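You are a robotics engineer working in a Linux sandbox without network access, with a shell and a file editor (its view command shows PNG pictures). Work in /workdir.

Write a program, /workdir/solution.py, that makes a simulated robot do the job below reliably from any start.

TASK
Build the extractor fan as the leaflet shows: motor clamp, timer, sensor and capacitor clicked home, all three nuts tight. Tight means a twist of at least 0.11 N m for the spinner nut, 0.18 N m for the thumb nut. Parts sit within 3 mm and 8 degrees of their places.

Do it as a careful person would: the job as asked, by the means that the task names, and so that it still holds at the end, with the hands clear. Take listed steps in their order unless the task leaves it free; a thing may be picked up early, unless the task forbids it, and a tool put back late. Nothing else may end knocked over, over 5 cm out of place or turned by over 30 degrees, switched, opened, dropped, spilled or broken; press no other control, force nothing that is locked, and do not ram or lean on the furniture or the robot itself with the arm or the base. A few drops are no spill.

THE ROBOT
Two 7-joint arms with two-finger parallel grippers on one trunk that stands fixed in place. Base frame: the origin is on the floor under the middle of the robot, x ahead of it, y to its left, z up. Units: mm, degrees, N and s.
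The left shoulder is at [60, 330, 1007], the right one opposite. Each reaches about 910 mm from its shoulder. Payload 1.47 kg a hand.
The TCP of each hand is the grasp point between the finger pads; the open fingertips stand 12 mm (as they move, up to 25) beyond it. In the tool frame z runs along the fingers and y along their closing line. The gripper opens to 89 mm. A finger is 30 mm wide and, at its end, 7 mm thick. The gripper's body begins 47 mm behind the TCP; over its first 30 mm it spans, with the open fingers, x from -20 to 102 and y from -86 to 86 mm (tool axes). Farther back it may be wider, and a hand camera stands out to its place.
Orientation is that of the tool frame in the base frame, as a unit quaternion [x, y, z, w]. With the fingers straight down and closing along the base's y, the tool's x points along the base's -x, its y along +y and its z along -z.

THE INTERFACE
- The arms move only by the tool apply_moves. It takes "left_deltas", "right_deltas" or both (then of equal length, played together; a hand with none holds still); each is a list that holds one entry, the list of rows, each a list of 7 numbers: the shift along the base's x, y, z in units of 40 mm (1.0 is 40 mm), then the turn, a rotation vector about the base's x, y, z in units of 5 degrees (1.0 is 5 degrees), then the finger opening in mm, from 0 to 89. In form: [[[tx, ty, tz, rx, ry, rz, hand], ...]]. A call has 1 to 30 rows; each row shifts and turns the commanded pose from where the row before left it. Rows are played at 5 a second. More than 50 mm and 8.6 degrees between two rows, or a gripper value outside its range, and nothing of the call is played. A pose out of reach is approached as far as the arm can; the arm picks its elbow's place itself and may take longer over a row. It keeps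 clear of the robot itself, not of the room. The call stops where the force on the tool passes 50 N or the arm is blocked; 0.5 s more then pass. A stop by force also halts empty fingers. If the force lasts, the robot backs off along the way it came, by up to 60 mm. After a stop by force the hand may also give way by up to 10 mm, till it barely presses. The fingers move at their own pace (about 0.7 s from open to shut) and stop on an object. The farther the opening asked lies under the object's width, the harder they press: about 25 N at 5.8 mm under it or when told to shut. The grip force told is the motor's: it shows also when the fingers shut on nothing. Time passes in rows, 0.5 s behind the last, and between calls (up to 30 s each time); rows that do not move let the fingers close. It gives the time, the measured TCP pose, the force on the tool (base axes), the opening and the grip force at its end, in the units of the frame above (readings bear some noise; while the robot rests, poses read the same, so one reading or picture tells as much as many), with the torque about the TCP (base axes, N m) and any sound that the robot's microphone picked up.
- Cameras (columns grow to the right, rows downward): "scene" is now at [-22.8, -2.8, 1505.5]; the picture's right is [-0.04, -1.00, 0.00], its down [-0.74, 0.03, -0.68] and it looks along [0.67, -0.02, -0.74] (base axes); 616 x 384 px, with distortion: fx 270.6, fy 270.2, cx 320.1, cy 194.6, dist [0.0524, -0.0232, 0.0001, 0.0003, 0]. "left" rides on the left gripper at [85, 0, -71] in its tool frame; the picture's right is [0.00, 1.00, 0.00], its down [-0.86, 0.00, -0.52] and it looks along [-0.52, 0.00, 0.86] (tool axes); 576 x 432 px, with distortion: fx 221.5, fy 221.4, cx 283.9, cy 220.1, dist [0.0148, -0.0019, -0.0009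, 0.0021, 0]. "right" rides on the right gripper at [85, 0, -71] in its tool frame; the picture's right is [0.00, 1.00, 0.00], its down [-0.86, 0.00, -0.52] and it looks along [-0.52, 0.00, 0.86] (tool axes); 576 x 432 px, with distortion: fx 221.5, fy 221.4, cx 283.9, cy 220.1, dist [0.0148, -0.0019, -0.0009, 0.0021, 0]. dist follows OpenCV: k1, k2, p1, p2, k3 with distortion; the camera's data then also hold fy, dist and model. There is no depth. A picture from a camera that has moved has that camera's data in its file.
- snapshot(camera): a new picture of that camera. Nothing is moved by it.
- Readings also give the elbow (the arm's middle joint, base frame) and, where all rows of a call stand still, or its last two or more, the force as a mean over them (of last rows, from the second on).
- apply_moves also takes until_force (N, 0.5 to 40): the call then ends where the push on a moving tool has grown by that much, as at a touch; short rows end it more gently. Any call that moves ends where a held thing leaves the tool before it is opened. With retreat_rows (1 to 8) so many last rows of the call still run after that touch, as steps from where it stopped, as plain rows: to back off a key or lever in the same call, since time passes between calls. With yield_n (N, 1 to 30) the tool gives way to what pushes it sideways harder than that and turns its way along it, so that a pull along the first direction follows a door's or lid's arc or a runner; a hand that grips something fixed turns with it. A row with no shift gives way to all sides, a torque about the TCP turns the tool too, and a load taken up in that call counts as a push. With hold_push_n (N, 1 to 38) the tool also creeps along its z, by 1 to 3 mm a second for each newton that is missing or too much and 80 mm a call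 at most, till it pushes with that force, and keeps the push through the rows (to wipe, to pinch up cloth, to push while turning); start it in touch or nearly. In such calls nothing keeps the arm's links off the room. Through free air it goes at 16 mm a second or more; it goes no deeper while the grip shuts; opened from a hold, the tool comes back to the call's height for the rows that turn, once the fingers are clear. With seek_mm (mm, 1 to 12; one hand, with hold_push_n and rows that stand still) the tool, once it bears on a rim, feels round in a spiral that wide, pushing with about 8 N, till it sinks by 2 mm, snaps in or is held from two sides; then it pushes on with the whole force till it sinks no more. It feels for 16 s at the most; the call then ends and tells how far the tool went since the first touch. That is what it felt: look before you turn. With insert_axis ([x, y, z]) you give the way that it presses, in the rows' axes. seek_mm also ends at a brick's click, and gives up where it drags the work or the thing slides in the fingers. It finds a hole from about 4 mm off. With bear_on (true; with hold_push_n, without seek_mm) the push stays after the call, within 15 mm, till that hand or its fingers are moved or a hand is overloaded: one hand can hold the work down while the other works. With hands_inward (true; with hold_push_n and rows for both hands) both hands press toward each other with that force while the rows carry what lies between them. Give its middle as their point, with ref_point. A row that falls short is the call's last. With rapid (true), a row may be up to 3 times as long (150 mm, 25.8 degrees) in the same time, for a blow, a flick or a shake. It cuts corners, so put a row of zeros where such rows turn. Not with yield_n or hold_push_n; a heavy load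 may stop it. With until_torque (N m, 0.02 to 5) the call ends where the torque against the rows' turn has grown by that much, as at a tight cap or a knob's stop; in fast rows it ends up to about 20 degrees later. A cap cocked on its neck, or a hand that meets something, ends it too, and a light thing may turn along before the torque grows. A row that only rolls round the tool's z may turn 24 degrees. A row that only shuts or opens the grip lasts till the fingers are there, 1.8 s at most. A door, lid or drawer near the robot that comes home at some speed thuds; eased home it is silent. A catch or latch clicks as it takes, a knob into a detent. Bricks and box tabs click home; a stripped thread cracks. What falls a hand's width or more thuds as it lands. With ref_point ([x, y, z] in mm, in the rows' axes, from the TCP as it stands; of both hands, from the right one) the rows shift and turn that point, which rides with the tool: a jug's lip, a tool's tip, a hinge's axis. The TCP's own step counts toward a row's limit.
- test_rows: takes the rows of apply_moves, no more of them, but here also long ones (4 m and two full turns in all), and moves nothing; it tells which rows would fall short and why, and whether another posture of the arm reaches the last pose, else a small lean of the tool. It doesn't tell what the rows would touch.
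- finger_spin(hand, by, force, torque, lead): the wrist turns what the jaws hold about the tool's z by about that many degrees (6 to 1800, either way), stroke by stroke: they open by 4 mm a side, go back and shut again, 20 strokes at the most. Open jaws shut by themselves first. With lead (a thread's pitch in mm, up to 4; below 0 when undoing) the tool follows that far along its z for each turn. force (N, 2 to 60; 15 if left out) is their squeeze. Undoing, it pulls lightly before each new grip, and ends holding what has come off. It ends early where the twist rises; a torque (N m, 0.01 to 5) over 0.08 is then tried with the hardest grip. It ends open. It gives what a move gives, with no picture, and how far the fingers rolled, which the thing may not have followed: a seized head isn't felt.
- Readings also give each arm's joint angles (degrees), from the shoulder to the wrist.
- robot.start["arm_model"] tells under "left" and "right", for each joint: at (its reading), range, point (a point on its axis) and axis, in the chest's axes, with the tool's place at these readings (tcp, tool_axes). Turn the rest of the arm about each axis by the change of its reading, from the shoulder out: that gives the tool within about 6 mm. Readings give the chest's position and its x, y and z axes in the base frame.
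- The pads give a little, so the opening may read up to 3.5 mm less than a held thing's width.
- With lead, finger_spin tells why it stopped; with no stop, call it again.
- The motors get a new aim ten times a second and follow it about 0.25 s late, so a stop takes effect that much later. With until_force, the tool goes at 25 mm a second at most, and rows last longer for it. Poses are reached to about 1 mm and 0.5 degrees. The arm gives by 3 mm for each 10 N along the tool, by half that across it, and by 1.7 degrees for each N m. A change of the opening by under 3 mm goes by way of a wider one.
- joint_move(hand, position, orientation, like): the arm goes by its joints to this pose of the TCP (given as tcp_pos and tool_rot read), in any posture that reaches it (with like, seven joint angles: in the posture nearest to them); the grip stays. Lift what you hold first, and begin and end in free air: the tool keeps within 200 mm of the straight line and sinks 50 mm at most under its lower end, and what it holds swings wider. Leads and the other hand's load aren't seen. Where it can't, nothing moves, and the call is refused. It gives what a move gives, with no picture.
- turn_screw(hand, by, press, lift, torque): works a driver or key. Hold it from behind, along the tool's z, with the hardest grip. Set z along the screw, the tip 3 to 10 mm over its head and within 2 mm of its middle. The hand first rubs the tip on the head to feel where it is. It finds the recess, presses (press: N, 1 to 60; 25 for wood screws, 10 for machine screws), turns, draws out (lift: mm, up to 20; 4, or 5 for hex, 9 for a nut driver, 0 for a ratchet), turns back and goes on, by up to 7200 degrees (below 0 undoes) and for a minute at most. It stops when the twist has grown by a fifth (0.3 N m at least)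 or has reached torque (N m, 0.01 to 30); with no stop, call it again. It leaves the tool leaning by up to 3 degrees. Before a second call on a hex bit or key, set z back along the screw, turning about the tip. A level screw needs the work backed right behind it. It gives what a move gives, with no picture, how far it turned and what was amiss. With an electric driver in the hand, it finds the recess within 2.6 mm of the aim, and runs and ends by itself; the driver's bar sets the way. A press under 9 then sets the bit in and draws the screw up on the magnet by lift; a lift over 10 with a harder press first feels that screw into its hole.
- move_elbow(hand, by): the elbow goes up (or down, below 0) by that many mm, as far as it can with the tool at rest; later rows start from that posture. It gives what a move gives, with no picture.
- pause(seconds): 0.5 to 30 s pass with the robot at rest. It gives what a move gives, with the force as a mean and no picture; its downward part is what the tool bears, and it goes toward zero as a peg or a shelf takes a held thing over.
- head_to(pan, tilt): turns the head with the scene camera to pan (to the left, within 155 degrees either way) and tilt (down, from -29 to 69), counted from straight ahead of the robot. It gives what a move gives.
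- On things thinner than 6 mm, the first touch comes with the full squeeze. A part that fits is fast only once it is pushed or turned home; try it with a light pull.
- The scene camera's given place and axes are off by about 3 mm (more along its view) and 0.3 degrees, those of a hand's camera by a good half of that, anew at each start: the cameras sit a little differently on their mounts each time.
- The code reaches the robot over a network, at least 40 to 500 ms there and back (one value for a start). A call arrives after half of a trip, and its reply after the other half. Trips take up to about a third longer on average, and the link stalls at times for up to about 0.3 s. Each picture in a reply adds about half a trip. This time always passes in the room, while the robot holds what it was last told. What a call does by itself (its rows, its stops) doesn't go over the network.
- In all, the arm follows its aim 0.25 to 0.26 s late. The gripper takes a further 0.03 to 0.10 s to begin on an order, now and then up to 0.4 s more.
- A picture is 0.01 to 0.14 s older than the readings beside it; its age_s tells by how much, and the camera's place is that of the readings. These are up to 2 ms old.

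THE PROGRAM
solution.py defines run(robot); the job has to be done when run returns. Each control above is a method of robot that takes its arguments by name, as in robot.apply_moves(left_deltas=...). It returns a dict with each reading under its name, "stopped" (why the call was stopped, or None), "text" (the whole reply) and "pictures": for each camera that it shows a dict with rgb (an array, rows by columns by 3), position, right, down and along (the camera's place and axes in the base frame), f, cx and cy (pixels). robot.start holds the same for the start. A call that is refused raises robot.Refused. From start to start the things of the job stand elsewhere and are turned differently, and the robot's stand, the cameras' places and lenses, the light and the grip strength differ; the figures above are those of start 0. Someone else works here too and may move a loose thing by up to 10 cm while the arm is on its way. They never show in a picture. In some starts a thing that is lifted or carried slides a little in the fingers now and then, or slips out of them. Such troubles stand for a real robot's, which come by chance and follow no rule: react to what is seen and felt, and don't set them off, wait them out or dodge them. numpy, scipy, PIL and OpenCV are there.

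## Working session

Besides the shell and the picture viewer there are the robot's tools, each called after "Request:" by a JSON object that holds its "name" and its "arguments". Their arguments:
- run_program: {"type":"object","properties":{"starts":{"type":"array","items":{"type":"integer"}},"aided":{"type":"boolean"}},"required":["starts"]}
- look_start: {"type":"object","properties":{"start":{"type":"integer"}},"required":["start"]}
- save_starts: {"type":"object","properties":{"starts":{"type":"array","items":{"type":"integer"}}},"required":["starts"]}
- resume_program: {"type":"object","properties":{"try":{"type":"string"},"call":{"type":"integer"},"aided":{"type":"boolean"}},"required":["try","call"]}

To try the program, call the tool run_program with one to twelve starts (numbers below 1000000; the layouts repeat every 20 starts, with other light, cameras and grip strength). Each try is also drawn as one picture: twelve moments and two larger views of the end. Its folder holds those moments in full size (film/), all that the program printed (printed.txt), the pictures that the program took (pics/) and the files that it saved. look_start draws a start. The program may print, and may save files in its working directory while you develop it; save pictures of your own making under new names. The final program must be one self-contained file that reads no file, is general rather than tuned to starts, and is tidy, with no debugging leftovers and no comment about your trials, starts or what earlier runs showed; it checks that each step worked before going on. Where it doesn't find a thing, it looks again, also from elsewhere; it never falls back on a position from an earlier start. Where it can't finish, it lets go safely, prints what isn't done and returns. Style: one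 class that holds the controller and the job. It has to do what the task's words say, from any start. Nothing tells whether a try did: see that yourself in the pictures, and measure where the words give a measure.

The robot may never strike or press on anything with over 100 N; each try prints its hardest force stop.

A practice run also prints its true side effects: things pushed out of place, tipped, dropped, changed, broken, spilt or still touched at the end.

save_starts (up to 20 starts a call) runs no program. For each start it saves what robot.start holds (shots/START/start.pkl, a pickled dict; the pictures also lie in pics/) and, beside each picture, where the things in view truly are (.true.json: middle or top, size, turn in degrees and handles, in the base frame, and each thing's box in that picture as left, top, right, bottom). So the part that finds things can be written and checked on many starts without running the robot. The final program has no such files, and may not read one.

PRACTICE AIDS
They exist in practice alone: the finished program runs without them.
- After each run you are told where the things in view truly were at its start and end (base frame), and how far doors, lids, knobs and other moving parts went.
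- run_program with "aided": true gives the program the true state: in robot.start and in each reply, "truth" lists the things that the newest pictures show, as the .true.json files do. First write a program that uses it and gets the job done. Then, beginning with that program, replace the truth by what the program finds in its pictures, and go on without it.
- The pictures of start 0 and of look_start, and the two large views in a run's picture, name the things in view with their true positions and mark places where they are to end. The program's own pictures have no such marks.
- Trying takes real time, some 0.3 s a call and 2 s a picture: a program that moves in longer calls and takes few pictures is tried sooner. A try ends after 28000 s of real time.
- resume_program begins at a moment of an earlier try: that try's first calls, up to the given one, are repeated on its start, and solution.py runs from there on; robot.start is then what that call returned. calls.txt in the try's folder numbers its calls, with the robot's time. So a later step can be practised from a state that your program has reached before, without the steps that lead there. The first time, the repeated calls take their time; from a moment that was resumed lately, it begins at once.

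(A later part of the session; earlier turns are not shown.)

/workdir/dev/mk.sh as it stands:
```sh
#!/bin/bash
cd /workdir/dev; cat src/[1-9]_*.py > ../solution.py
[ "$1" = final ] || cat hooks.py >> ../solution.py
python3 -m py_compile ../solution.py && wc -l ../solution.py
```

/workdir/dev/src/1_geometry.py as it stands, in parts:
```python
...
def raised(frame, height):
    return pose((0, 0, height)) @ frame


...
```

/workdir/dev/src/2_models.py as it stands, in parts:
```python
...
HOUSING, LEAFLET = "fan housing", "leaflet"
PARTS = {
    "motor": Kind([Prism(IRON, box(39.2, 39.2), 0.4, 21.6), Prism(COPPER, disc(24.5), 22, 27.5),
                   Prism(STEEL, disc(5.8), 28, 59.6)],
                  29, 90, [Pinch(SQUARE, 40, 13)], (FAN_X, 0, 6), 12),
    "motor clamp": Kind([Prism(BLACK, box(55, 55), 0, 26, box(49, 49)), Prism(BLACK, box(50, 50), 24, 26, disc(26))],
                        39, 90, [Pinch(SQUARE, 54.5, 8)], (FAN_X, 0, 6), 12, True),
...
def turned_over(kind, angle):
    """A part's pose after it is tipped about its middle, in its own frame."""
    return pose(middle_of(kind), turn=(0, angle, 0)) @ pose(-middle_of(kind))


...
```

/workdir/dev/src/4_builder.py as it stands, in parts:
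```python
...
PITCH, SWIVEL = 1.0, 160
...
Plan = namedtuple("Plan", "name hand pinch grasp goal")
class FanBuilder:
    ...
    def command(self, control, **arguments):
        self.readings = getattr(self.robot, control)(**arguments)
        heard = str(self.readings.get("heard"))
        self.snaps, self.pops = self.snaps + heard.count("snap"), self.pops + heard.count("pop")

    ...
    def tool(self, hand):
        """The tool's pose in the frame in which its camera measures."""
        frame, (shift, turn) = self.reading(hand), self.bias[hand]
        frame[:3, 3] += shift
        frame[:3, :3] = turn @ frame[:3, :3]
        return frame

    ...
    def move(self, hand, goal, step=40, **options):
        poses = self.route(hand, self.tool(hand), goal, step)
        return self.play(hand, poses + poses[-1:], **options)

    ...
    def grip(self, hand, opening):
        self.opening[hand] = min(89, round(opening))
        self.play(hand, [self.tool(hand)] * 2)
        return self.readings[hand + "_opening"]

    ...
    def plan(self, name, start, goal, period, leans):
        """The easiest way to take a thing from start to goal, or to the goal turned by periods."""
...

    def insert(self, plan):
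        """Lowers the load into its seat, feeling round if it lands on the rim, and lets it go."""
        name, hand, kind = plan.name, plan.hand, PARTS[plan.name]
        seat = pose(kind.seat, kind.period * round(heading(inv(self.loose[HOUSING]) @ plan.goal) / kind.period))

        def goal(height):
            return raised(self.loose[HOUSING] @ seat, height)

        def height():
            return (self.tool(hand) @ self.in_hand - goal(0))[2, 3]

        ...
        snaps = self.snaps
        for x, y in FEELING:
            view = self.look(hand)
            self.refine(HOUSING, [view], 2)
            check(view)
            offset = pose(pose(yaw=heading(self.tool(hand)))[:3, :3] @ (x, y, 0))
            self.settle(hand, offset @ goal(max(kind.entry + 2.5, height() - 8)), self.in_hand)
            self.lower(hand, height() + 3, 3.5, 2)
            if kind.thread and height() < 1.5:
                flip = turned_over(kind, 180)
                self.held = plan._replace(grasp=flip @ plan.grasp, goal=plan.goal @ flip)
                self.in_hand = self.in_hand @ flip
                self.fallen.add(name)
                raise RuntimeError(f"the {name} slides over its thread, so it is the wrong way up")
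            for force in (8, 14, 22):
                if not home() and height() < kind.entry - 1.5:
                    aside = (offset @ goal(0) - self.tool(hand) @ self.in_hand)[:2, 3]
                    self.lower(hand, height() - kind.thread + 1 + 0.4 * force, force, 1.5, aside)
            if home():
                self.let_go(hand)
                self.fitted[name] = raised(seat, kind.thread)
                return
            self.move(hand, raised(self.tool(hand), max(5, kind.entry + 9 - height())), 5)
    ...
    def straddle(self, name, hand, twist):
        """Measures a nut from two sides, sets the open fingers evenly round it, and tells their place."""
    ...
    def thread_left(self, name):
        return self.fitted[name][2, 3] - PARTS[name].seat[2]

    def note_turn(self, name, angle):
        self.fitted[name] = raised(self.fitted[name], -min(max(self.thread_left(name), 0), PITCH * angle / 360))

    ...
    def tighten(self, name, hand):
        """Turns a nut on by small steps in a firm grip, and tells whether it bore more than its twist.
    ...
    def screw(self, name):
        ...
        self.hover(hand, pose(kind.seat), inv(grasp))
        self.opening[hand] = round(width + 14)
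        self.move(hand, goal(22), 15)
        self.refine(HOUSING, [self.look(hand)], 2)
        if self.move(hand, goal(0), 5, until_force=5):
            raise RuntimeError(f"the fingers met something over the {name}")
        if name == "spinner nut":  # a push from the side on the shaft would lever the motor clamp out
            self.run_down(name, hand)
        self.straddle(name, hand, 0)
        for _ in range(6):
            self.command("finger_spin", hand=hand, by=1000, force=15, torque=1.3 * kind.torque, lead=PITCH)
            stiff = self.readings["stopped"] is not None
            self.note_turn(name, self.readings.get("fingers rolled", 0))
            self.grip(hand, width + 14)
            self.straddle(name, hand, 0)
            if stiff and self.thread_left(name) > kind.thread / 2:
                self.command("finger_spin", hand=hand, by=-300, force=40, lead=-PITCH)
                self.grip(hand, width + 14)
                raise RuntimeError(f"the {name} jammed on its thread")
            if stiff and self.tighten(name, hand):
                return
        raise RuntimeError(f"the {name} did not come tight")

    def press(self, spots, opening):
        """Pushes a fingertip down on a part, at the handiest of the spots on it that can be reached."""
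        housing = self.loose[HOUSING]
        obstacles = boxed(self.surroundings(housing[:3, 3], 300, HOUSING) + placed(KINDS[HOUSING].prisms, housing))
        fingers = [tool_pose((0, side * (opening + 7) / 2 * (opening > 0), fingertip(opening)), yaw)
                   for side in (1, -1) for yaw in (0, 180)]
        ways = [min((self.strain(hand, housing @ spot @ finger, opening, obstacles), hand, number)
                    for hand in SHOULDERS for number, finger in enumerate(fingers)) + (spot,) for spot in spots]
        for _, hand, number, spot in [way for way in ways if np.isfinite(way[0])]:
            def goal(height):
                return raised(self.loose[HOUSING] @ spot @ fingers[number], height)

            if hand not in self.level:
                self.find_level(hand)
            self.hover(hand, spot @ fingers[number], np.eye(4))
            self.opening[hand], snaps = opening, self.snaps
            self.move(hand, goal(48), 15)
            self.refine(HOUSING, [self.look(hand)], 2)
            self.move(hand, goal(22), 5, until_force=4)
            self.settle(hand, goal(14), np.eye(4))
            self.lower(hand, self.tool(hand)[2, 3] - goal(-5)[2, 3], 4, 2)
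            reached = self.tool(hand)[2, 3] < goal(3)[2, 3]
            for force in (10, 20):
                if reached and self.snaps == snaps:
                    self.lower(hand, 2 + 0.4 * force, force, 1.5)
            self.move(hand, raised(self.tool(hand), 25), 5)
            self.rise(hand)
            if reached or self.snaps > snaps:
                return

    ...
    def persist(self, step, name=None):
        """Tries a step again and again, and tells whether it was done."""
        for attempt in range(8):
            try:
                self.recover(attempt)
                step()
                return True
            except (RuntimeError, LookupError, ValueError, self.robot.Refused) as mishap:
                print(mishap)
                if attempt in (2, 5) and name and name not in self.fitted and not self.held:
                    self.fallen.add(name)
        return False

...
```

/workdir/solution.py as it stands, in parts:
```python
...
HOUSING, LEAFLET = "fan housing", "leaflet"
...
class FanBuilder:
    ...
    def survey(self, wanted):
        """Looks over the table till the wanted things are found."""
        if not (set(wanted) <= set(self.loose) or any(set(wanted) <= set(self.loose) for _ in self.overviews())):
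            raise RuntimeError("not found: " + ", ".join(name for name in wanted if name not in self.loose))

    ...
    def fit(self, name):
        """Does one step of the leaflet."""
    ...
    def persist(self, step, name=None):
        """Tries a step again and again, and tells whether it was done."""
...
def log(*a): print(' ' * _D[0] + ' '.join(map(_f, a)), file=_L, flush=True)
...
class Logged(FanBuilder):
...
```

```bash
cd /workdir/runs; grep -n "LOW first" 036_start159/log.txt; awk 'NR>=735 && NR<=860' 036_start159/log.txt | cut -c1-260
```

```text
584:  LOW first thumb nut <0.5 0.1 -0.5 y104.9 t0.1> False
746:  LOW first thumb nut <-0.2 1.8 14.0 y104.8 t0.4> True
756:  LOW first thumb nut <-0.5 -1.7 14.2 y104.9 t0.3> True
767:  LOW first thumb nut <0.2 -0.2 1.6 y105.0 t0.2> True
   hold -1.53 <717.7 -99.8 863.8 y36.9 t0.2> []
  .423 apply t868 r n2 p[712.4, -100.6, 886.4] F[-0.2, 1.2, -1.2] M-0.02 o25.5 
  .424 apply t870 r n5 p[713.8, -100.5, 870.9] F[0.7, 0.0, -1.2] M0.03 o25.5 
  look v425 right bias [-0.17, -0.88, 0.02]
  measure fan housing [0.1, -0.07, 0.0] [0.0, 0.0, -0.04] 0.73
   hold 0.00 <713.9 -101.0 843.0 y36.6 t0.2> []
   .426 apply t871 r n2 p[713.8, -99.5, 867.5] F[-0.7, -0.2, -0.4] M-0.02 o25.5 
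   .427 apply t872 r n2 p[713.8, -100.8, 866.4] F[0.2, 0.3, -0.3] M0.03 o25.5 
   .428 apply t873 r n2 p[714.7, -99.6, 866.0] F[0.3, -0.7, -0.8] M-0.01 o25.5 
  settled [-0.37, -0.35, -1.63] [0.35, -0.09, 0.22]
  .429 apply t875 r n11 p[715.9, -99.1, 862.9] F[-0.6, -0.8, -0.3] M-0.02 o25.5 q[-3, 51, 36, 70, -32, 61, 13] {'stopped': "TOUCH 4"}
  LOW first thumb nut <-0.2 1.8 14.0 y104.8 t0.4> True
  .430 apply t876 r n3 p[714.7, -99.0, 871.2] F[-0.2, 0.6, -0.9] M0.01 o25.5 
  look v431 right bias [-0.37, -0.87, 0.28]
  measure fan housing [0.11, -0.25, 0.0] [0.0, 0.0, -0.03] 0.75
   hold 0.00 <714.6 -99.8 843.6 y36.6 t0.3> []
   .432 apply t878 r n2 p[714.7, -101.3, 868.4] F[-0.4, -0.1, -0.5] M0.01 o25.5 
   .433 apply t879 r n2 p[715.0, -99.7, 866.0] F[1.3, -0.1, -0.6] M0.0 o25.5 
   .434 apply t880 r n2 p[714.2, -100.5, 864.5] F[0.3, 0.0, 0.1] M0.03 o25.5 
  settled [0.09, 0.28, -0.39] [0.26, 0.02, 0.12]
  .435 apply t881 r n10 p[712.6, -100.4, 862.8] F[-0.1, -0.4, 0.4] M0.0 o25.5 q[-4, 50, 36, 71, -31, 60, 13] {'stopped': "TOUCH 4"}
  LOW first thumb nut <-0.5 -1.7 14.2 y104.9 t0.3> True
  .436 apply t882 r n3 p[712.9, -101.1, 871.4] F[0.3, -0.1, 0.0] M0.0 o25.5 
  look v437 right bias [-0.12, -0.73, 0.52]
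  measure fan housing [0.12, 0.36, 0.0] [0.0, 0.0, 0.03] 0.74
   hold 0.00 <713.0 -101.7 844.0 y36.6 t0.3> []
   .438 apply t884 r n2 p[712.7, -100.6, 866.7] F[-0.5, 1.2, -1.7] M0.0 o25.5 
   .439 apply t885 r n2 p[714.6, -100.4, 866.8] F[-0.4, -0.2, -0.7] M-0.02 o25.5 
   .440 apply t886 r n2 p[712.2, -101.1, 865.6] F[0.0, -0.4, -0.7] M-0.02 o25.5 
   .441 apply t887 r n2 p[713.4, -101.4, 863.1] F[-0.2, -0.2, -0.7] M0.01 o25.5 
  settled [-0.03, 0.44, 0.76] [-0.17, -0.13, 0.03]
  .442 apply t889 r n9 p[714.4, -100.8, 850.0] F[0.5, -0.2, -0.1] M0.03 o25.5 q[-4, 51, 36, 71, -31, 59, 13] {'stopped': "TOUCH 9"}
  LOW first thumb nut <0.2 -0.2 1.6 y105.0 t0.2> True
  .443 apply t890 r n2 p[714.4, -100.8, 850.0] F[-0.5, 0.6, 0.5] M0.02 o35.5 
 >confirm first thumb nut right
   .444 apply t891 r n3 p[714.6, -100.9, 887.6] F[-0.3, -0.1, -1.7] M0.0 o35.5 
   .445 apply t892 r n2 p[714.7, -100.7, 884.6] F[0.3, -0.6, 0.0] M-0.01 o88.6 
   look v446 right bias [-0.08, -0.9, 0.35]
   measure fan housing [-0.14, -0.13, 0.0] [0.0, 0.0, -0.03] 0.75
  measure first thumb nut [1.74, -0.73, -0.43] [0.0, 0.0, -0.0] 0.64
  TRUTH []
 >screw first thumb nut
   .447 apply t895 r n3 p[713.8, -99.9, 884.5] F[-0.6, -0.2, -0.9] M0.0 o88.6 
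   look v448 right bias [-0.29, -0.9, 0.13]
   measure fan housing [0.0, -0.06, 0.0] [0.0, 0.0, -0.02] 0.81
  .449 apply t898 r n2 p[713.8, -101.0, 876.3] F[-0.1, 0.7, -1.1] M0.0 o39.4 
  look v450 right bias [-0.34, -0.66, 0.36]
  measure fan housing [0.0, -0.09, 0.0] [0.0, 0.0, -0.02] 0.83
  .451 apply t900 r n6 p[715.7, -99.5, 853.6] F[0.2, 0.1, 0.5] M-0.02 o39.4 
  .452 joint t902 r n0 p[714.4, -100.5, 854.0] F[0.4, -0.3, -0.7] M0.03 o39.4 q[4, 58, 31, 53, -27, 75, 90] 
  look v453 right bias [-0.07, -0.85, 0.85]
  .454 joint t905 r n0 p[714.0, -100.0, 853.4] F[0.5, -0.1, 0.6] M0.0 o39.4 q[4, 58, 32, 53, -28, 75, 0] 
  look v455 right bias [-0.15, -0.79, 0.34]
  measure first thumb nut [0.27, -0.75, -4.04] [0.0, 0.0, -0.0] 0.63
  .456 joint t906 r n0 p[715.0, -100.5, 850.6] F[0.2, 0.0, 1.4] M-0.01 o39.4 q[5, 58, 29, 53, -25, 74, 14] 
  NUT 1.96 [714.93, -101.4, 850.82] [0.05, 0.13]
  .457 finge t967 r n0 p[714.0, -99.9, 851.4] F[0.5, 0.0, 0.1] M0.01 o38.2 q[23, 54, -8, 55, 7, 71, 102] {'fingers rolled': 1000.0, 'strokes': 7}
  .458 apply t969 r n2 p[714.0, -99.9, 851.3] F[-0.2, 0.0, 0.3] M0.02 o39.6 
  .459 joint t970 r n0 p[714.8, -99.6, 848.8] F[0.2, -0.4, 0.2] M-0.01 o39.6 q[22, 54, -6, 55, 5, 71, 91] 
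  look v460 right bias [-0.39, -1.03, 0.39]
  .461 joint t972 r n0 p[714.8, -100.3, 848.1] F[0.1, 0.4, 0.0] M0.01 o39.6 q[22, 54, -5, 55, 4, 71, 0] 
  look v462 right bias [-0.07, -0.57, 0.39]
  measure first thumb nut [-0.72, 1.6, 0.41] [0.0, 0.0, 0.0] 0.61
  .463 joint t974 r n0 p[713.2, -99.4, 848.3] F[-0.2, 0.7, -0.2] M0.0 o39.6 q[22, 54, -4, 56, 4, 70, 16] 
  .464 joint t975 r n0 p[713.2, -99.7, 848.3] F[-0.5, -0.4, 0.1] M0.03 o39.6 q[20, 54, -2, 56, 1, 70, 1] 
  NUT 0.41 [713.4, -100.55, 849.26] [0.17, 0.35]
  .465 finge t1036 r n0 p[713.7, -100.9, 849.6] F[-0.5, 0.0, 0.0] M-0.02 o40.0 q[26, 54, -12, 56, 11, 71, 98] {'fingers rolled': 1000.0, 'strokes': 7}
  .466 apply t1037 r n2 p[713.7, -100.9, 849.6] F[0.1, 0.1, -0.1] M0.01 o40.0 
  .467 joint t1038 r n0 p[713.4, -99.4, 848.1] F[0.0, -1.1, 0.1] M0.01 o40.0 q[25, 54, -11, 56, 10, 70, 91] 
  look v468 right bias [-0.37, -0.62, 0.4]
  .469 joint t1041 r n0 p[713.5, -100.0, 847.9] F[0.3, 0.1, -0.1] M0.01 o40.0 q[25, 54, -10, 55, 9, 71, 0] 
  look v470 right bias [-0.42, -0.78, -0.07]
  measure first thumb nut [-0.42, -0.09, -0.23] [0.0, 0.0, 0.0] 0.60
  NUT -0.23 [713.11, -100.87, 848.63] [0.01, 0.1]
  .471 finge t1102 r n0 p[714.0, -100.8, 848.2] F[0.3, -0.1, -0.8] M0.02 o38.7 q[27, 54, -14, 56, 12, 71, 100] {'fingers rolled': 1000.0, 'strokes': 7}
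  .472 apply t1103 r n2 p[714.0, -100.8, 848.2] F[0.0, 0.5, 0.2] M-0.01 o38.7 
  .473 joint t1104 r n0 p[712.8, -100.2, 848.0] F[-0.6, 0.3, -0.3] M0.02 o38.7 q[26, 55, -12, 55, 11, 71, 91] 
  look v474 right bias [-0.4, -0.99, 0.25]
  .475 joint t1107 r n0 p[713.2, -99.8, 848.2] F[-0.4, 0.3, 0.3] M0.01 o38.7 q[25, 54, -11, 56, 9, 71, 1] 
  look v476 right bias [-0.13, -0.89, 0.41]
  measure first thumb nut [-0.02, -0.49, 0.21] [0.0, 0.0, 0.0] 0.58
  .477 joint t1108 r n0 p[713.1, -99.7, 848.3] F[0.0, -0.6, -0.4] M-0.03 o39.3 q[24, 54, -9, 56, 8, 71, 15] 
  .478 joint t1109 r n0 p[713.2, -99.9, 848.1] F[0.3, 0.7, 0.3] M0.03 o38.8 q[23, 54, -7, 56, 6, 70, 1] 
  .479 joint t1110 r n0 p[713.2, -99.6, 848.2] F[-0.4, 0.9, 0.5] M-0.03 o38.8 q[22, 54, -6, 56, 5, 71, 15] 
  .480 joint t1111 r n0 p[713.4, -100.0, 848.3] F[0.6, -1.3, 0.3] M0.0 o38.8 q[22, 54, -6, 56, 5, 70, 0] 
  .481 joint t1112 r n0 p[713.4, -99.8, 848.3] F[0.5, -0.1, 0.3] M-0.01 o38.8 q[22, 54, -5, 56, 4, 70, 15] 
  .482 joint t1114 r n0 p[713.5, -100.0, 848.3] F[-0.1, 0.2, -0.5] M-0.03 o38.8 q[21, 54, -3, 56, 2, 70, 1] 
  NUT -0.02 [713.39, -101.28, 848.84] [-0.1, 0.38]
  .483 finge t1175 r n0 p[713.8, -100.6, 848.8] F[-0.3, 0.4, -0.4] M0.0 o38.0 q[26, 54, -12, 56, 11, 71, 98] {'fingers rolled': 1000.0, 'strokes': 7}
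  .484 apply t1176 r n2 p[713.8, -100.6, 848.8] F[0.7, -0.7, 0.1] M0.01 o39.7 
  .485 joint t1177 r n0 p[713.5, -100.3, 848.3] F[-0.9, 0.3, -0.4] M-0.01 o39.7 q[25, 54, -11, 55, 9, 71, 91] 
  look v486 right bias [-0.51, -1.07, 0.56]
  .487 joint t1180 r n0 p[714.1, -100.1, 848.3] F[0.7, 0.6, 0.0] M-0.02 o39.7 q[25, 54, -10, 56, 9, 70, 0] 
  look v488 right bias [-0.42, -0.86, 0.31]
  measure first thumb nut [0.16, 0.75, 0.33] [0.0, 0.0, -0.0] 0.60
  .489 joint t1181 r n0 p[713.5, -99.2, 848.5] F[-0.6, -0.4, 0.4] M0.01 o39.7 q[25, 54, -10, 56, 8, 70, 15] 
  .490 joint t1182 r n0 p[713.6, -99.3, 848.4] F[0.2, -0.1, -0.1] M-0.01 o39.7 q[25, 54, -10, 56, 9, 70, 0] 
  NUT 0.31 [713.07, -100.58, 849.17] [-0.22, 0.37]
  .491 finge t1243 r n0 p[714.3, -100.0, 848.7] F[0.6, 0.3, -0.1] M0.02 o39.7 q[26, 55, -14, 54, 12, 72, 100] {'fingers rolled': 1000.0, 'strokes': 7}
  .492 apply t1244 r n2 p[714.3, -100.0, 848.7] F[-0.2, -0.4, -0.8] M-0.01 o39.7 
  .493 joint t1245 r n0 p[713.4, -99.5, 848.1] F[0.2, 0.6, -0.9] M-0.01 o39.7 q[26, 55, -12, 55, 10, 71, 91] 
  look v494 right bias [-0.4, -0.95, 0.3]
  .495 joint t1248 r n0 p[713.3, -99.3, 848.3] F[-0.3, 0.3, -0.1] M0.03 o39.7 q[24, 54, -9, 56, 7, 70, 1] 
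  look v496 right bias [-0.41, -0.59, 0.38]
  measure first thumb nut [0.01, -0.87, 0.08] [0.0, 0.0, -0.0] 0.61
  .497 joint t1249 r n0 p[714.2, -100.6, 848.5] F[-0.1, -0.1, -0.7] M0.01 o39.7 q[25, 54, -11, 55, 9, 71, 14] 
  NUT 0.08 [713.59, -101.27, 848.94] [-0.2, 0.07]
  .498 finge t1310 r n0 p[714.3, -101.6, 848.9] F[0.0, 0.1, -0.5] M0.0 o38.3 q[27, 55, -16, 55, 14, 71, 112] {'fingers rolled': 1000.0, 'strokes': 7}
  .499 apply t1311 r n2 p[714.3, -101.6, 848.9] F[-0.9, -0.6, -0.5] M0.02 o39.7 
  .500 joint t1312 r n0 p[713.6, -100.2, 847.9] F[-1.0, 0.6, -0.1] M0.01 o39.7 q[27, 55, -15, 56, 13, 71, 90] 
  look v501 right bias [-0.51, -0.87, 0.08]
  .502 joint t1315 r n0 p[714.2, -100.2, 848.3] F[-0.3, 0.9, 0.2] M-0.03 o39.7 q[27, 55, -14, 55, 12, 72, 0] 
  look v503 right bias [-0.4, -0.78, 0.49]
  measure first thumb nut [-0.05, -0.11, 0.22] [0.0, 0.0, -0.0] 0.65
  NUT 0.22 [713.61, -101.38, 849.07] [-0.28, 0.35]
 !screw RuntimeError('the first thumb nut did not come tight')
!fit RuntimeError('the first thumb nut did not come tight')
 .504 apply t1317 r n3 p[714.3, -99.9, 882.9] F[-0.7, -0.1, 1.0] M0.04 o39.7 
>fit first thumb nut
 >screw first thumb nut
   .505 apply t1318 r n2 p[714.7, -100.4, 883.7] F[0.0, 0.2, 0.2] M0.0 o88.2 
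   look v506 right bias [-0.1, -0.92, 0.24]
   measure fan housing [0.18, 2.36, 0.0] [0.0, 0.0, 0.31] 0.82
  .507 apply t1319 r n2 p[713.4, -99.1, 872.2] F[0.3, -0.1, 1.0] M0.02 o40.3 
  look v508 right bias [-0.1, -0.76, 0.53]
  measure fan housing [0.07, -0.15, 0.0] [0.0, 0.0, -0.03] 0.79
```

```bash
cd /workdir/runs; for d in 035_* 036_*; do echo -n "$d: "; grep -E "NUT|>screw|finge " $d/log.txt | sed -E 's/.*NUT ([^ ]+) .*/\1/; s/.*>screw (\w+).*/|\1/; s/.*finge .*rolled.: ([-0-9.]+).*/[\1]/' | tr '\n' ' ' | cut -c1-330; echo; done
```

```text
035_start140: |spinner 5.90 4.93 3.84 3.01 2.11 1.38 0.34 -0.30 -0.44 [2.0] -0.28 |first 6.44 [1000.0] 3.54 [1000.0] 1.15 [164.0] 0.93 |second 5.85 [1000.0] 3.09 [1000.0] 0.66 [174.0] 0.07 

035_start141: |spinner 5.84 5.01 4.17 3.62 2.61 1.57 0.91 -0.00 0.21 [2.0] 0.30 |first 6.21 [1000.0] 3.81 [1000.0] 1.13 [174.0] 0.25 |second 6.22 [1000.0] 3.03 [1000.0] 0.61 [174.0] 0.26 

035_start142: |spinner 5.60 4.90 3.96 3.26 2.34 1.48 0.60 -0.18 0.09 [2.0] 0.02 |first 6.35 [1000.0] 3.63 [1000.0] 1.55 [174.0] 1.00 |second 6.09 [1000.0] 3.63 [1000.0] 0.98 [184.0] 0.49 

035_start144: |spinner 6.04 5.35 4.46 3.44 2.99 1.76 0.82 -0.14 0.07 [2.0] 0.05 |first 6.26 [1000.0] 3.44 [1000.0] 0.83 [174.0] 0.64 |second 6.10 [1000.0] 3.45 [1000.0] 0.99 [179.0] 0.64 

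035_start145: |spinner 6.19 5.47 4.35 3.51 2.59 1.53 0.82 0.10 0.06 [2.0] 0.18 |first 6.13 [1000.0] 3.14 [1000.0] 0.86 [174.0] 0.43 |second 6.32 [1000.0] 3.29 [1000.0] 0.99 [168.0] 0.91 

035_start146: |spinner 5.81 4.79 4.50 3.37 2.51 1.63 0.84 0.43 0.03 0.33 [2.0] -0.03 |first 6.59 [1000.0] 2.82 [1000.0] 0.88 [174.0] 0.73 |second 6.31 [1000.0] 3.24 [1000.0] 0.99 [184.0] 0.45 

035_start147: |spinner 5.89 5.01 4.06 3.38 2.30 1.57 0.76 -0.08 0.00 [2.0] 0.14 |first 6.24 [1000.0] 3.35 [1000.0] 0.42 [128.0] 0.19 |second 6.26 [1000.0] 3.29 [1000.0] 0.87 [188.0] 0.71 

035_start148: |spinner 6.05 5.19 4.63 3.56 2.46 1.59 0.86 0.02 0.03 [2.0] -0.01 |first 5.57 [1000.0] 3.07 [1000.0] 0.47 [174.0] 0.04 |second 6.18 [1000.0] 3.80 [1000.0] 1.43 [174.0] 1.06 

035_start149: |spinner 6.26 5.65 4.43 3.42 2.77 2.04 0.97 0.31 0.35 0.32 [2.0] 0.20 |first 6.12 [1000.0] 3.88 [1000.0] 1.02 [173.0] 0.57 |second 6.34 [1000.0] 3.14 [1000.0] 1.43 [434.0] 0.77 

035_start150: |spinner 6.03 5.08 4.09 3.31 2.48 1.60 0.48 -0.09 0.02 [2.0] 0.17 |first 7.03 [1000.0] 3.10 [1000.0] 0.92 [154.0] 0.96 |second 6.30 [1000.0] 3.66 [1000.0] 0.90 [184.0] 0.52 

036_start151: |spinner 6.00 4.97 4.22 3.51 2.65 1.64 0.59 0.13 -0.10 [2.0] -0.15 |first 5.97 [1000.0] 3.27 [1000.0] 0.64 [194.0] -0.23 |second 7.04 [1000.0] 3.61 [1000.0] 0.96 [174.0] 0.72 

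036_start152: |spinner 6.56 5.31 4.39 3.66 2.72 1.96 1.20 0.27 0.25 0.14 [2.0] 0.19 |first 6.42 [1000.0] 3.49 [1000.0] 0.94 [174.0] 0.73 |second 6.23 [1000.0] 3.44 [1000.0] 1.00 [174.0] 0.92 

036_start154: |spinner 5.40 4.68 3.81 3.04 1.94 1.05 0.44 -0.49 -0.27 [2.0] -0.25 |first 7.02 [1000.0] 3.66 [1000.0] 0.68 [174.0] 0.56 |second 6.03 [1000.0] 3.24 [1000.0] 0.50 [156.0] 0.37 

036_start156: |spinner 6.26 5.57 4.45 3.66 2.47 1.73 1.23 0.11 0.03 [2.0] 0.04 |first 6.49 [1000.0] 3.80 [1000.0] 0.79 [174.0] 0.53 |second 6.11 [1000.0] 3.30 [1000.0] 0.83 [174.0] 0.52 

036_start157: |spinner 5.98 5.06 4.33 3.53 2.63 1.70 1.15 0.27 0.15 0.37 [1.0] 0.22 |first 6.12 [1000.0] 3.48 [1000.0] 1.24 [161.0] 1.34 |second 5.92 [1000.0] 3.39 [1000.0] 0.63 [174.0] 0.15 

036_start158: |spinner 5.81 5.20 4.21 3.33 2.69 1.89 0.72 -0.13 0.27 [2.0] 0.41 |first 5.68 [1000.0] 3.12 [1000.0] 0.51 [174.0] 0.50 |second 6.19 [1000.0] 3.31 [1000.0] 0.80 [168.0] 0.26 

036_start159: |spinner 5.32 4.42 3.35 2.25 1.44 0.72 -0.07 -0.11 [260.0] -0.84 |first 1.96 [1000.0] 0.41 [1000.0] -0.23 [1000.0] -0.02 [1000.0] 0.31 [1000.0] 0.08 [1000.0] 0.22 |first 0.27 [1000.0] 0.40 [1000.0] 0.46 [1000.0] 0.17 [1000.0] 0.13 [1000.0] 0.03 [1000.0] 0.02 |first -0.39 [1000.0] 0.27 [1000.0] -0.13 [1000.0] 0.23 [1000.0] 0.57 [

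036_start161: |spinner 5.75 5.00 4.03 3.14 2.25 1.42 0.65 -0.12 -0.19 [2.0] -0.13 |first 6.50 [1000.0] 3.84 [1000.0] 0.81 [173.0] 0.57 |second 6.39 [1000.0] 3.40 [1000.0] 1.19 [174.0] 0.67 

036_start163: |spinner 5.87 5.00 4.06 3.44 2.32 1.58 0.78 -0.32 -0.25 [2.0] -0.20 |first 6.17 [1000.0] 3.29 [1000.0] 0.45 [174.0] 0.07 |second 6.50 [1000.0] 3.09 [1000.0] 0.76 [490.0] 0.77 [231.0] 0.75 

036_start165: |spinner 5.73 4.85 3.86 3.18 2.36 1.49 0.62 -0.03 -0.09 [2.0] -0.15 |first 6.29 [1000.0] 3.18 [1000.0] 0.85 [181.0] 0.49 |second 6.28 [1000.0] 2.93 [1000.0] 0.93 [174.0] 0.28 
```

```bash
cd /workdir/dev; rm -rf src_bak6; cp -r src src_bak6; python3 - <<'EOF'
p='src/4_builder.py'; s=open(p).read()
old='''            if kind.thread and height() < 1.5:
                flip = turned_over(kind, 180)
                self.held = plan._replace(grasp=flip @ plan.grasp, goal=plan.goal @ flip)
                self.in_hand = self.in_hand @ flip
                self.fallen.add(name)
                raise RuntimeError(f"the {name} slides over its thread, so it is the wrong way up")
'''
new='''            if kind.thread and height() < kind.thread - 3.5:
                self.reject_nut()
'''
assert old in s; s=s.replace(old,new)
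old='''    def insert(self, plan):
'''
new='''    def reject_nut(self):
        """Draws the held nut off a thread on which it does not catch, and notes it as the wrong way up."""
        name, hand, _, grasp, goal = self.held
        flip = turned_over(PARTS[name], 180)
        self.held, self.in_hand = self.held._replace(grasp=flip @ grasp, goal=goal @ flip), self.in_hand @ flip
        self.fallen.add(name)
        self.move(hand, raised(self.tool(hand), 20), 5)
        raise RuntimeError(f"the {name} does not catch on its thread, so it has to be turned over")

    def insert(self, plan):
'''
assert old in s; s=s.replace(old,new)
old=s[s.index("        self.straddle(name, hand, 0)\n        for _ in range(6):"):s.index("    def press(self")]
new='''        self.straddle(name, hand, 0)
        caught = False
        for _ in range(6):
            self.command("finger_spin", hand=hand, by=1000, force=15, torque=1.3 * kind.torque, lead=PITCH)
            stiff = self.readings["stopped"] is not None
            caught |= stiff
            self.note_turn(name, self.readings.get("fingers rolled", 0))
            self.grip(hand, width + 14)
            self.straddle(name, hand, 0)
            if stiff and self.thread_left(name) > kind.thread / 2:
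                self.command("finger_spin", hand=hand, by=-300, force=40, lead=-PITCH)
                self.grip(hand, width + 14)
                raise RuntimeError(f"the {name} jammed on its thread")
            if stiff and self.tighten(name, hand):
                return
        if not caught:
            self.grip(hand, 0)
            nut = self.loose[HOUSING] @ self.fitted.pop(name)
            self.in_hand = inv(self.tool(hand)) @ nut
            self.held = Plan(name, hand, kind.pinches[0], inv(self.in_hand), nut)
            self.reject_nut()
        raise RuntimeError(f"the {name} did not come tight")

'''
s=s.replace(old,new)
s=s.replace("for attempt in range(8):","for attempt in range(12):").replace("if attempt in (2, 5) and name","if attempt % 3 == 2 and name")
open(p,'w').write(s)
EOF
diff src_bak6/4_builder.py src/4_builder.py; cat exp4.py; awk 'length>120' src/*.py; sed -n 630,740p ../runs/036_start159/log.txt | grep -v measure | cut -c1-220
```

```text
669a670,678
>     def reject_nut(self):
>         """Draws the held nut off a thread on which it does not catch, and notes it as the wrong way up."""
>         name, hand, _, grasp, goal = self.held
>         flip = turned_over(PARTS[name], 180)
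>         self.held, self.in_hand = self.held._replace(grasp=flip @ grasp, goal=goal @ flip), self.in_hand @ flip
>         self.fallen.add(name)
>         self.move(hand, raised(self.tool(hand), 20), 5)
>         raise RuntimeError(f"the {name} does not catch on its thread, so it has to be turned over")
> 
700,705c709,710
<             if kind.thread and height() < 1.5:
<                 flip = turned_over(kind, 180)
<                 self.held = plan._replace(grasp=flip @ plan.grasp, goal=plan.goal @ flip)
<                 self.in_hand = self.in_hand @ flip
<                 self.fallen.add(name)
<                 raise RuntimeError(f"the {name} slides over its thread, so it is the wrong way up")
---
>             if kind.thread and height() < kind.thread - 3.5:
>                 self.reject_nut()
806a812
>         caught = False
809a816
>             caught |= stiff
818a826,831
>         if not caught:
>             self.grip(hand, 0)
>             nut = self.loose[HOUSING] @ self.fitted.pop(name)
>             self.in_hand = inv(self.tool(hand)) @ nut
>             self.held = Plan(name, hand, kind.pinches[0], inv(self.in_hand), nut)
>             self.reject_nut()
925c938
<         for attempt in range(8):
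---
>         for attempt in range(12):
932c945
<                 if attempt in (2, 5) and name and name not in self.fitted and not self.held:
---
>                 if attempt % 3 == 2 and name and name not in self.fitted and not self.held:

def _drop(s, name, mode, rng):
    s.survey([LEAFLET, HOUSING, name])
    if name in s.fallen: return
    if not s.in_reach(s.loose[HOUSING]): s.bring_housing_near()
    plan = s.plan_relay(name, s.loose[name])
    if plan is None: return
    s.take(plan); hand = plan.hand
    if mode == 'housing':
        p = carried(s.loose[HOUSING], np.array([rng.uniform(-90, 90), rng.uniform(-55, 55), 0]))
        s.travel(hand, tool_pose(p, bearing(hand, p) + 180))
    elif mode == 'low':
        s.travel(hand, plan.goal @ plan.grasp); s.move(hand, raised(plan.goal @ plan.grasp, 60), 20)
    else:
        p = plan.goal[:3, 3]; t = tool_pose(p, bearing(hand, p) + 180 + rng.uniform(-30, 30), 75)
        s.travel(hand, t)
        if mode == 'side': s.move(hand, raised(s.tool(hand), -85), 20, until_force=5)
    log('DROP', name, mode, s.tool(hand) @ s.in_hand)
    s.held = s.in_hand = None; s.fallen.add(name); s.grip(hand, plan.pinch.width + 12); s.grip(hand, 89)
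def _build(s):
    rng = np.random.default_rng(int(s.robot.start['pictures']['scene']['rgb'].sum()))
    s.screw = lambda name: s.fitted.__setitem__(name, pose(PARTS[name].seat) @ pose((0, 0, 6)))
    for name in PARTS:
        mode = rng.choice(MODES.get(name, ['none']))
        if mode != 'none': s.persist(lambda: _drop(s, name, mode, rng))
        if not s.persist(lambda: s.fit(name), name): break
        s.done.append(name)
    s.persist(s.withdraw)
    print(s.done[-1:])
Logged.build = _build
_M = ['side', 'high', 'housing']
MODES = {'motor': ['none'], 'motor clamp': ['side', 'none'], 'timer': ['none'], 'sensor': ['none'], 'capacitor': ['side', 'side', 'housing'], 'impeller': ['low', 'housing', 'none'], 'spinner nut': ['side', 'side', 'housing'], 'duct ring': ['low', 'none'], 'grille': ['low', 'none'], 'first thumb nut': ['side', 'housing']}
MAXFAIL = 5
_seek = Logged.seek
def _seek2(s, name):
    try: return _seek(s, name)
    except RuntimeError as e:
        if 'not found' in str(e): raise Stop()
        raise
Logged.seek = _seek2
    INSPECT first thumb nut True 362 [694.13, -314.22, 752.23] 90.19 true [] cpu 8.45
   <inspect True
   .363 apply t745 r n24 p[400.4, -680.6, 1019.5] F[0.6, 0.6, 0.6] M0.0 o88.9 q[-76, 2, 30, 106, -1, 72, 0] 
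  >plan_righting first thumb nut
   test 7 []
   test 11 []
   test 12 []
   test 12 []
   test 11 []
  <plan_righting Plan(first thumb nut right w26 g<14.9 0.0 7.8 y0.0 t90.0> -> <602.3 -320.1 752.9 y-179.0 t90.0>)
  >take Plan(first thumb nut right w26 g<14.9 0.0 7.8 y0.0 t90.0> -> <602.3 -320.1 752.9 y-179.0 t90.0>)
   .369 apply t754 r n17 p[697.3, -314.8, 894.5] F[0.5, -0.9, 0.9] M-0.02 o88.9 q[-31, 47, 50, 76, -36, 73, -58] 
   look v370 right bias [-0.47, -0.56, 0.21]
   .371 apply t756 r n5 p[693.6, -310.1, 801.3] F[0.0, -0.8, 0.5] M0.0 o35.5 
   .372 apply t758 r n8 p[692.6, -314.8, 767.3] F[0.1, 0.5, 0.2] M0.02 o35.5 q[-30, 56, 45, 83, -43, 59, -54] 
   .373 apply t760 r n2 p[692.6, -314.8, 767.3] F[-0.4, -0.2, -0.6] M0.01 o25.4 
  >set_down <602.3 -320.1 752.9 y-179.0 t90.0>
   .374 apply t762 r n6 p[692.1, -313.7, 885.6] F[-0.4, 0.8, -0.7] M-0.01 o25.4 
   .375 apply t765 r n11 p[610.8, -321.2, 889.1] F[-0.3, 0.2, -0.5] M-0.01 o25.4 q[-36, 26, 43, 104, -20, 58, 13] 
   look v376 right bias [-0.13, -0.9, 0.05]
    hold 2.50 <602.0 -322.2 871.8 y-179.0 t90.0> []
   .377 apply t768 r n5 p[612.3, -318.3, 796.7] F[0.2, -0.9, -0.9] M0.03 o25.4 
   .378 apply t772 r n16 p[610.8, -319.0, 767.2] F[0.3, -1.0, 0.0] M-0.02 o25.4 q[-31, 38, 36, 108, -31, 44, 20] {'stopped': "TOUCH 12"}
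   .379 apply t773 r n2 p[610.7, -319.2, 767.0] F[0.8, -0.9, 0.2] M-0.01 o35.6 
   .380 apply t775 r n7 p[609.7, -319.8, 892.1] F[-0.2, -0.2, 0.0] M0.03 o35.6 
  >seek first thumb nut
   >inspect first thumb nut [609.78, -319.88, 749.89] <602.0 -320.0 749.9 y-179.0 t90.0>
    .381 apply t779 r n18 p[577.4, -354.1, 895.4] F[0.7, 0.5, -0.6] M-0.02 o88.2 q[-22, 14, 21, 112, -6, 54, 136] 
    look v382 right bias [-0.55, -0.92, 0.18]
    .383 apply t782 r n13 p[646.0, -352.3, 895.3] F[-0.2, -0.5, -0.7] M0.02 o88.2 q[-30, 30, 35, 94, -19, 62, 54] 
    look v384 right bias [-0.47, -1.01, 0.34]
    .385 apply t786 r n13 p[643.8, -284.7, 894.3] F[0.1, -0.3, 0.2] M0.02 o88.2 q[-36, 37, 52, 93, -31, 66, -22] 
    look v386 right bias [-0.27, -0.7, 0.12]
    .387 apply t789 r n13 p[574.6, -282.8, 893.8] F[0.3, -0.1, -0.7] M0.03 o88.2 q[-58, 38, 76, 110, -41, 66, -103] 
    look v388 right bias [-0.45, -0.65, 0.15]
    INSPECT first thumb nut True 388 [611.99, -322.0, 752.2] 84.99 true [] cpu 7.28
   <inspect True
   .389 apply t801 r n24 p[401.4, -681.9, 1021.5] F[-0.6, 0.1, -0.1] M0.01 o88.2 q[-119, 10, 78, 105, -10, 73, 7] 
   .390 joint t803 r n0 p[399.9, -680.0, 1020.4] F[0.7, 0.3, -0.2] M0.02 o88.2 q[-54, 2, 9, 106, 0, 72, -1] 
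  >plan_righting first thumb nut
   test 6 []
   test 12 []
  <plan_righting Plan(first thumb nut right w26 g<17.4 0.0 26.0 y-0.0 t110.0> -> <610.0 -320.0 739.1 y-139.0 t0.0>)
  >take Plan(first thumb nut right w26 g<17.4 0.0 26.0 y-0.0 t110.0> -> <610.0 -320.0 739.1 y-139.0 t0.0>)
   .393 apply t808 r n13 p[629.7, -322.9, 898.7] F[0.6, 0.7, 0.8] M0.03 o88.2 q[-18, 38, 27, 77, -15, 84, 10] 
   look v394 right bias [-0.43, -0.65, 0.7]
   .395 apply t810 r n5 p[629.3, -319.7, 803.8] F[-0.2, -0.2, -0.8] M-0.01 o36.3 
   .396 apply t812 r n8 p[628.8, -321.4, 770.8] F[-0.7, -0.3, 0.2] M0.01 o36.3 q[-16, 47, 24, 83, -18, 69, 12] 
   .397 apply t813 r n2 p[628.9, -321.5, 770.7] F[0.4, 0.3, -0.1] M0.01 o25.9 
  >set_down <610.0 -320.0 739.1 y-139.0 t0.0>
   .398 apply t815 r n6 p[626.9, -320.3, 890.9] F[0.3, 0.1, -1.1] M0.0 o25.9 
   .399 apply t819 r n18 p[598.7, -330.5, 886.1] F[0.1, -0.1, -0.6] M0.0 o25.9 q[-92, 72, 84, 140, 34, -6, -115] 
   look v400 right bias [-0.22, -0.66, 0.34]
    hold 0.55 <611.7 -319.7 858.9 y-139.0 t0.5> []
   .401 apply t822 r n5 p[594.8, -332.1, 790.1] F[-0.4, 0.4, -0.3] M0.0 o25.9 
   .402 apply t825 r n16 p[596.7, -330.9, 765.6] F[0.3, -0.1, -0.1] M0.01 o25.9 q[-88, 89, 70, 135, 23, -9, -124] {'stopped': "TOUCH 11"}
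   .403 apply t826 r n2 p[596.8, -332.1, 765.7] F[0.2, -1.5, -0.2] M0.0 o35.9 
   .404 apply t828 r n7 p[596.9, -331.2, 893.9] F[0.0, 0.8, -0.5] M0.01 o35.9 
  >seek first thumb nut
   >inspect first thumb nut [609.6, -320.09, 746.15] <609.6 -320.1 738.4 y-139.0 t0.5>
    .405 apply t835 r n30 p[577.0, -354.7, 893.8] F[0.3, 0.3, 0.7] M0.02 o88.0 q[-18, 14, 16, 113, -4, 54, 126] 
    .406 apply t836 r n2 p[575.3, -354.9, 893.5] F[0.2, 0.1, -0.1] M0.0 o88.0 
    look v407 right bias [-0.21, -0.69, 0.28]
    .408 apply t840 r n13 p[645.5, -354.6, 893.2] F[0.5, 0.6, -0.1] M-0.04 o88.0 q[-24, 28, 26, 94, -14, 61, 50] 
    look v409 right bias [-0.23, -0.9, 0.31]
    .410 apply t843 r n13 p[644.0, -283.8, 894.5] F[0.5, -0.2, -0.6] M-0.03 o88.0 q[-30, 33, 43, 94, -24, 63, -26] 
    look v411 right bias [-0.22, -0.7, -0.33]
    .412 apply t846 r n13 p[574.9, -284.6, 895.0] F[0.5, 0.6, 0.0] M0.01 o88.0 q[-54, 30, 67, 111, -32, 61, -109] 
    look v413 right bias [-0.51, -0.83, 0.29]
    INSPECT first thumb nut True 413 [608.87, -320.99, 747.18] 2.61 true [] cpu 5.70
   <inspect True
  >plan_relay first thumb nut <609.2 -320.9 740.0 y21.3 t0.0>
  <plan_relay Plan(first thumb nut right w26 g<0.0 -0.0 27.9 y165.0 t180.0> -> <610.0 -320.0 740.0 y15.0 t0.0>)
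 >take Plan(first thumb nut right w26 g<-2.3 0.6 29.7 y165.0 t172.0> -> <714.5 -100.6 821.0 y36.7 t0.0>)
  .414 apply t856 r n19 p[607.0, -320.5, 886.3] F[-0.6, 0.3, -0.3] M0.01 o88.0 q[-37, 18, 40, 115, -16, 44, 6] 
  look v415 right bias [-0.5, -0.9, 0.21]
  .416 apply t859 r n5 p[606.0, -319.5, 795.2] F[0.9, -0.5, 0.2] M-0.01 o44.4 
  .417 apply t861 r n7 p[608.6, -319.6, 769.1] F[0.4, -0.6, -0.5] M-0.01 o44.4 
  .418 apply t862 r n2 p[608.6, -319.7, 769.2] F[0.5, -0.2, 0.0] M-0.02 o25.5 
  look v419 right bias [-0.27, -0.7, 0.23]
 >insert Plan(first thumb nut right w26 g<-2.3 0.6 29.7 y165.0 t172.0> -> <714.5 -100.6 821.0 y36.7 t0.0>)
   .420 apply t864 r n6 p[608.9, -320.0, 885.5] F[-0.2, -0.7, -0.8] M-0.01 o25.5 
   .421 apply t866 r n8 p[717.5, -99.5, 891.0] F[0.4, -0.2, -1.6] M0.01 o25.5 q[-2, 49, 36, 68, -29, 64, 11] 
   look v422 right bias [-0.17, -0.54, 0.7]
   hold -1.53 <717.7 -99.8 863.8 y36.9 t0.2> []
  .423 apply t868 r n2 p[712.4, -100.6, 886.4] F[-0.2, 1.2, -1.2] M-0.02 o25.5 
  .424 apply t870 r n5 p[713.8, -100.5, 870.9] F[0.7, 0.0, -1.2] M0.03 o25.5 
  look v425 right bias [-0.17, -0.88, 0.02]
   hold 0.00 <713.9 -101.0 843.0 y36.6 t0.2> []
```

```bash
cd /workdir/dev; cat > exp5.py <<'EOF'

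_rej = Logged.reject_nut
def _rej2(s):
    if s.held.name == 'first thumb nut' and traceback.extract_stack()[-2].name == 'insert': log('SKIP fast reject'); return
    log('REJECT', s.held.name); return _rej(s)
Logged.reject_nut = _rej2
def _build(s):
    for name in PARTS:
        if 'thumb' in name:
            s.persist(lambda: s.survey([LEAFLET, HOUSING, name]))
            s.fallen.add(name); s.loose[name] = s.loose[name] @ turned_over(PARTS[name], 180); log('FLIP', name)
        if not s.persist(lambda: s.fit(name), name): break
        s.done.append(name)
    s.persist(s.withdraw)
    print(s.done[-1:])
Logged.build = _build
EOF
./mk.sh; cat exp5.py >> ../solution.py; python3 -m py_compile ../solution.py
```

```text
1784 ../solution.py
```

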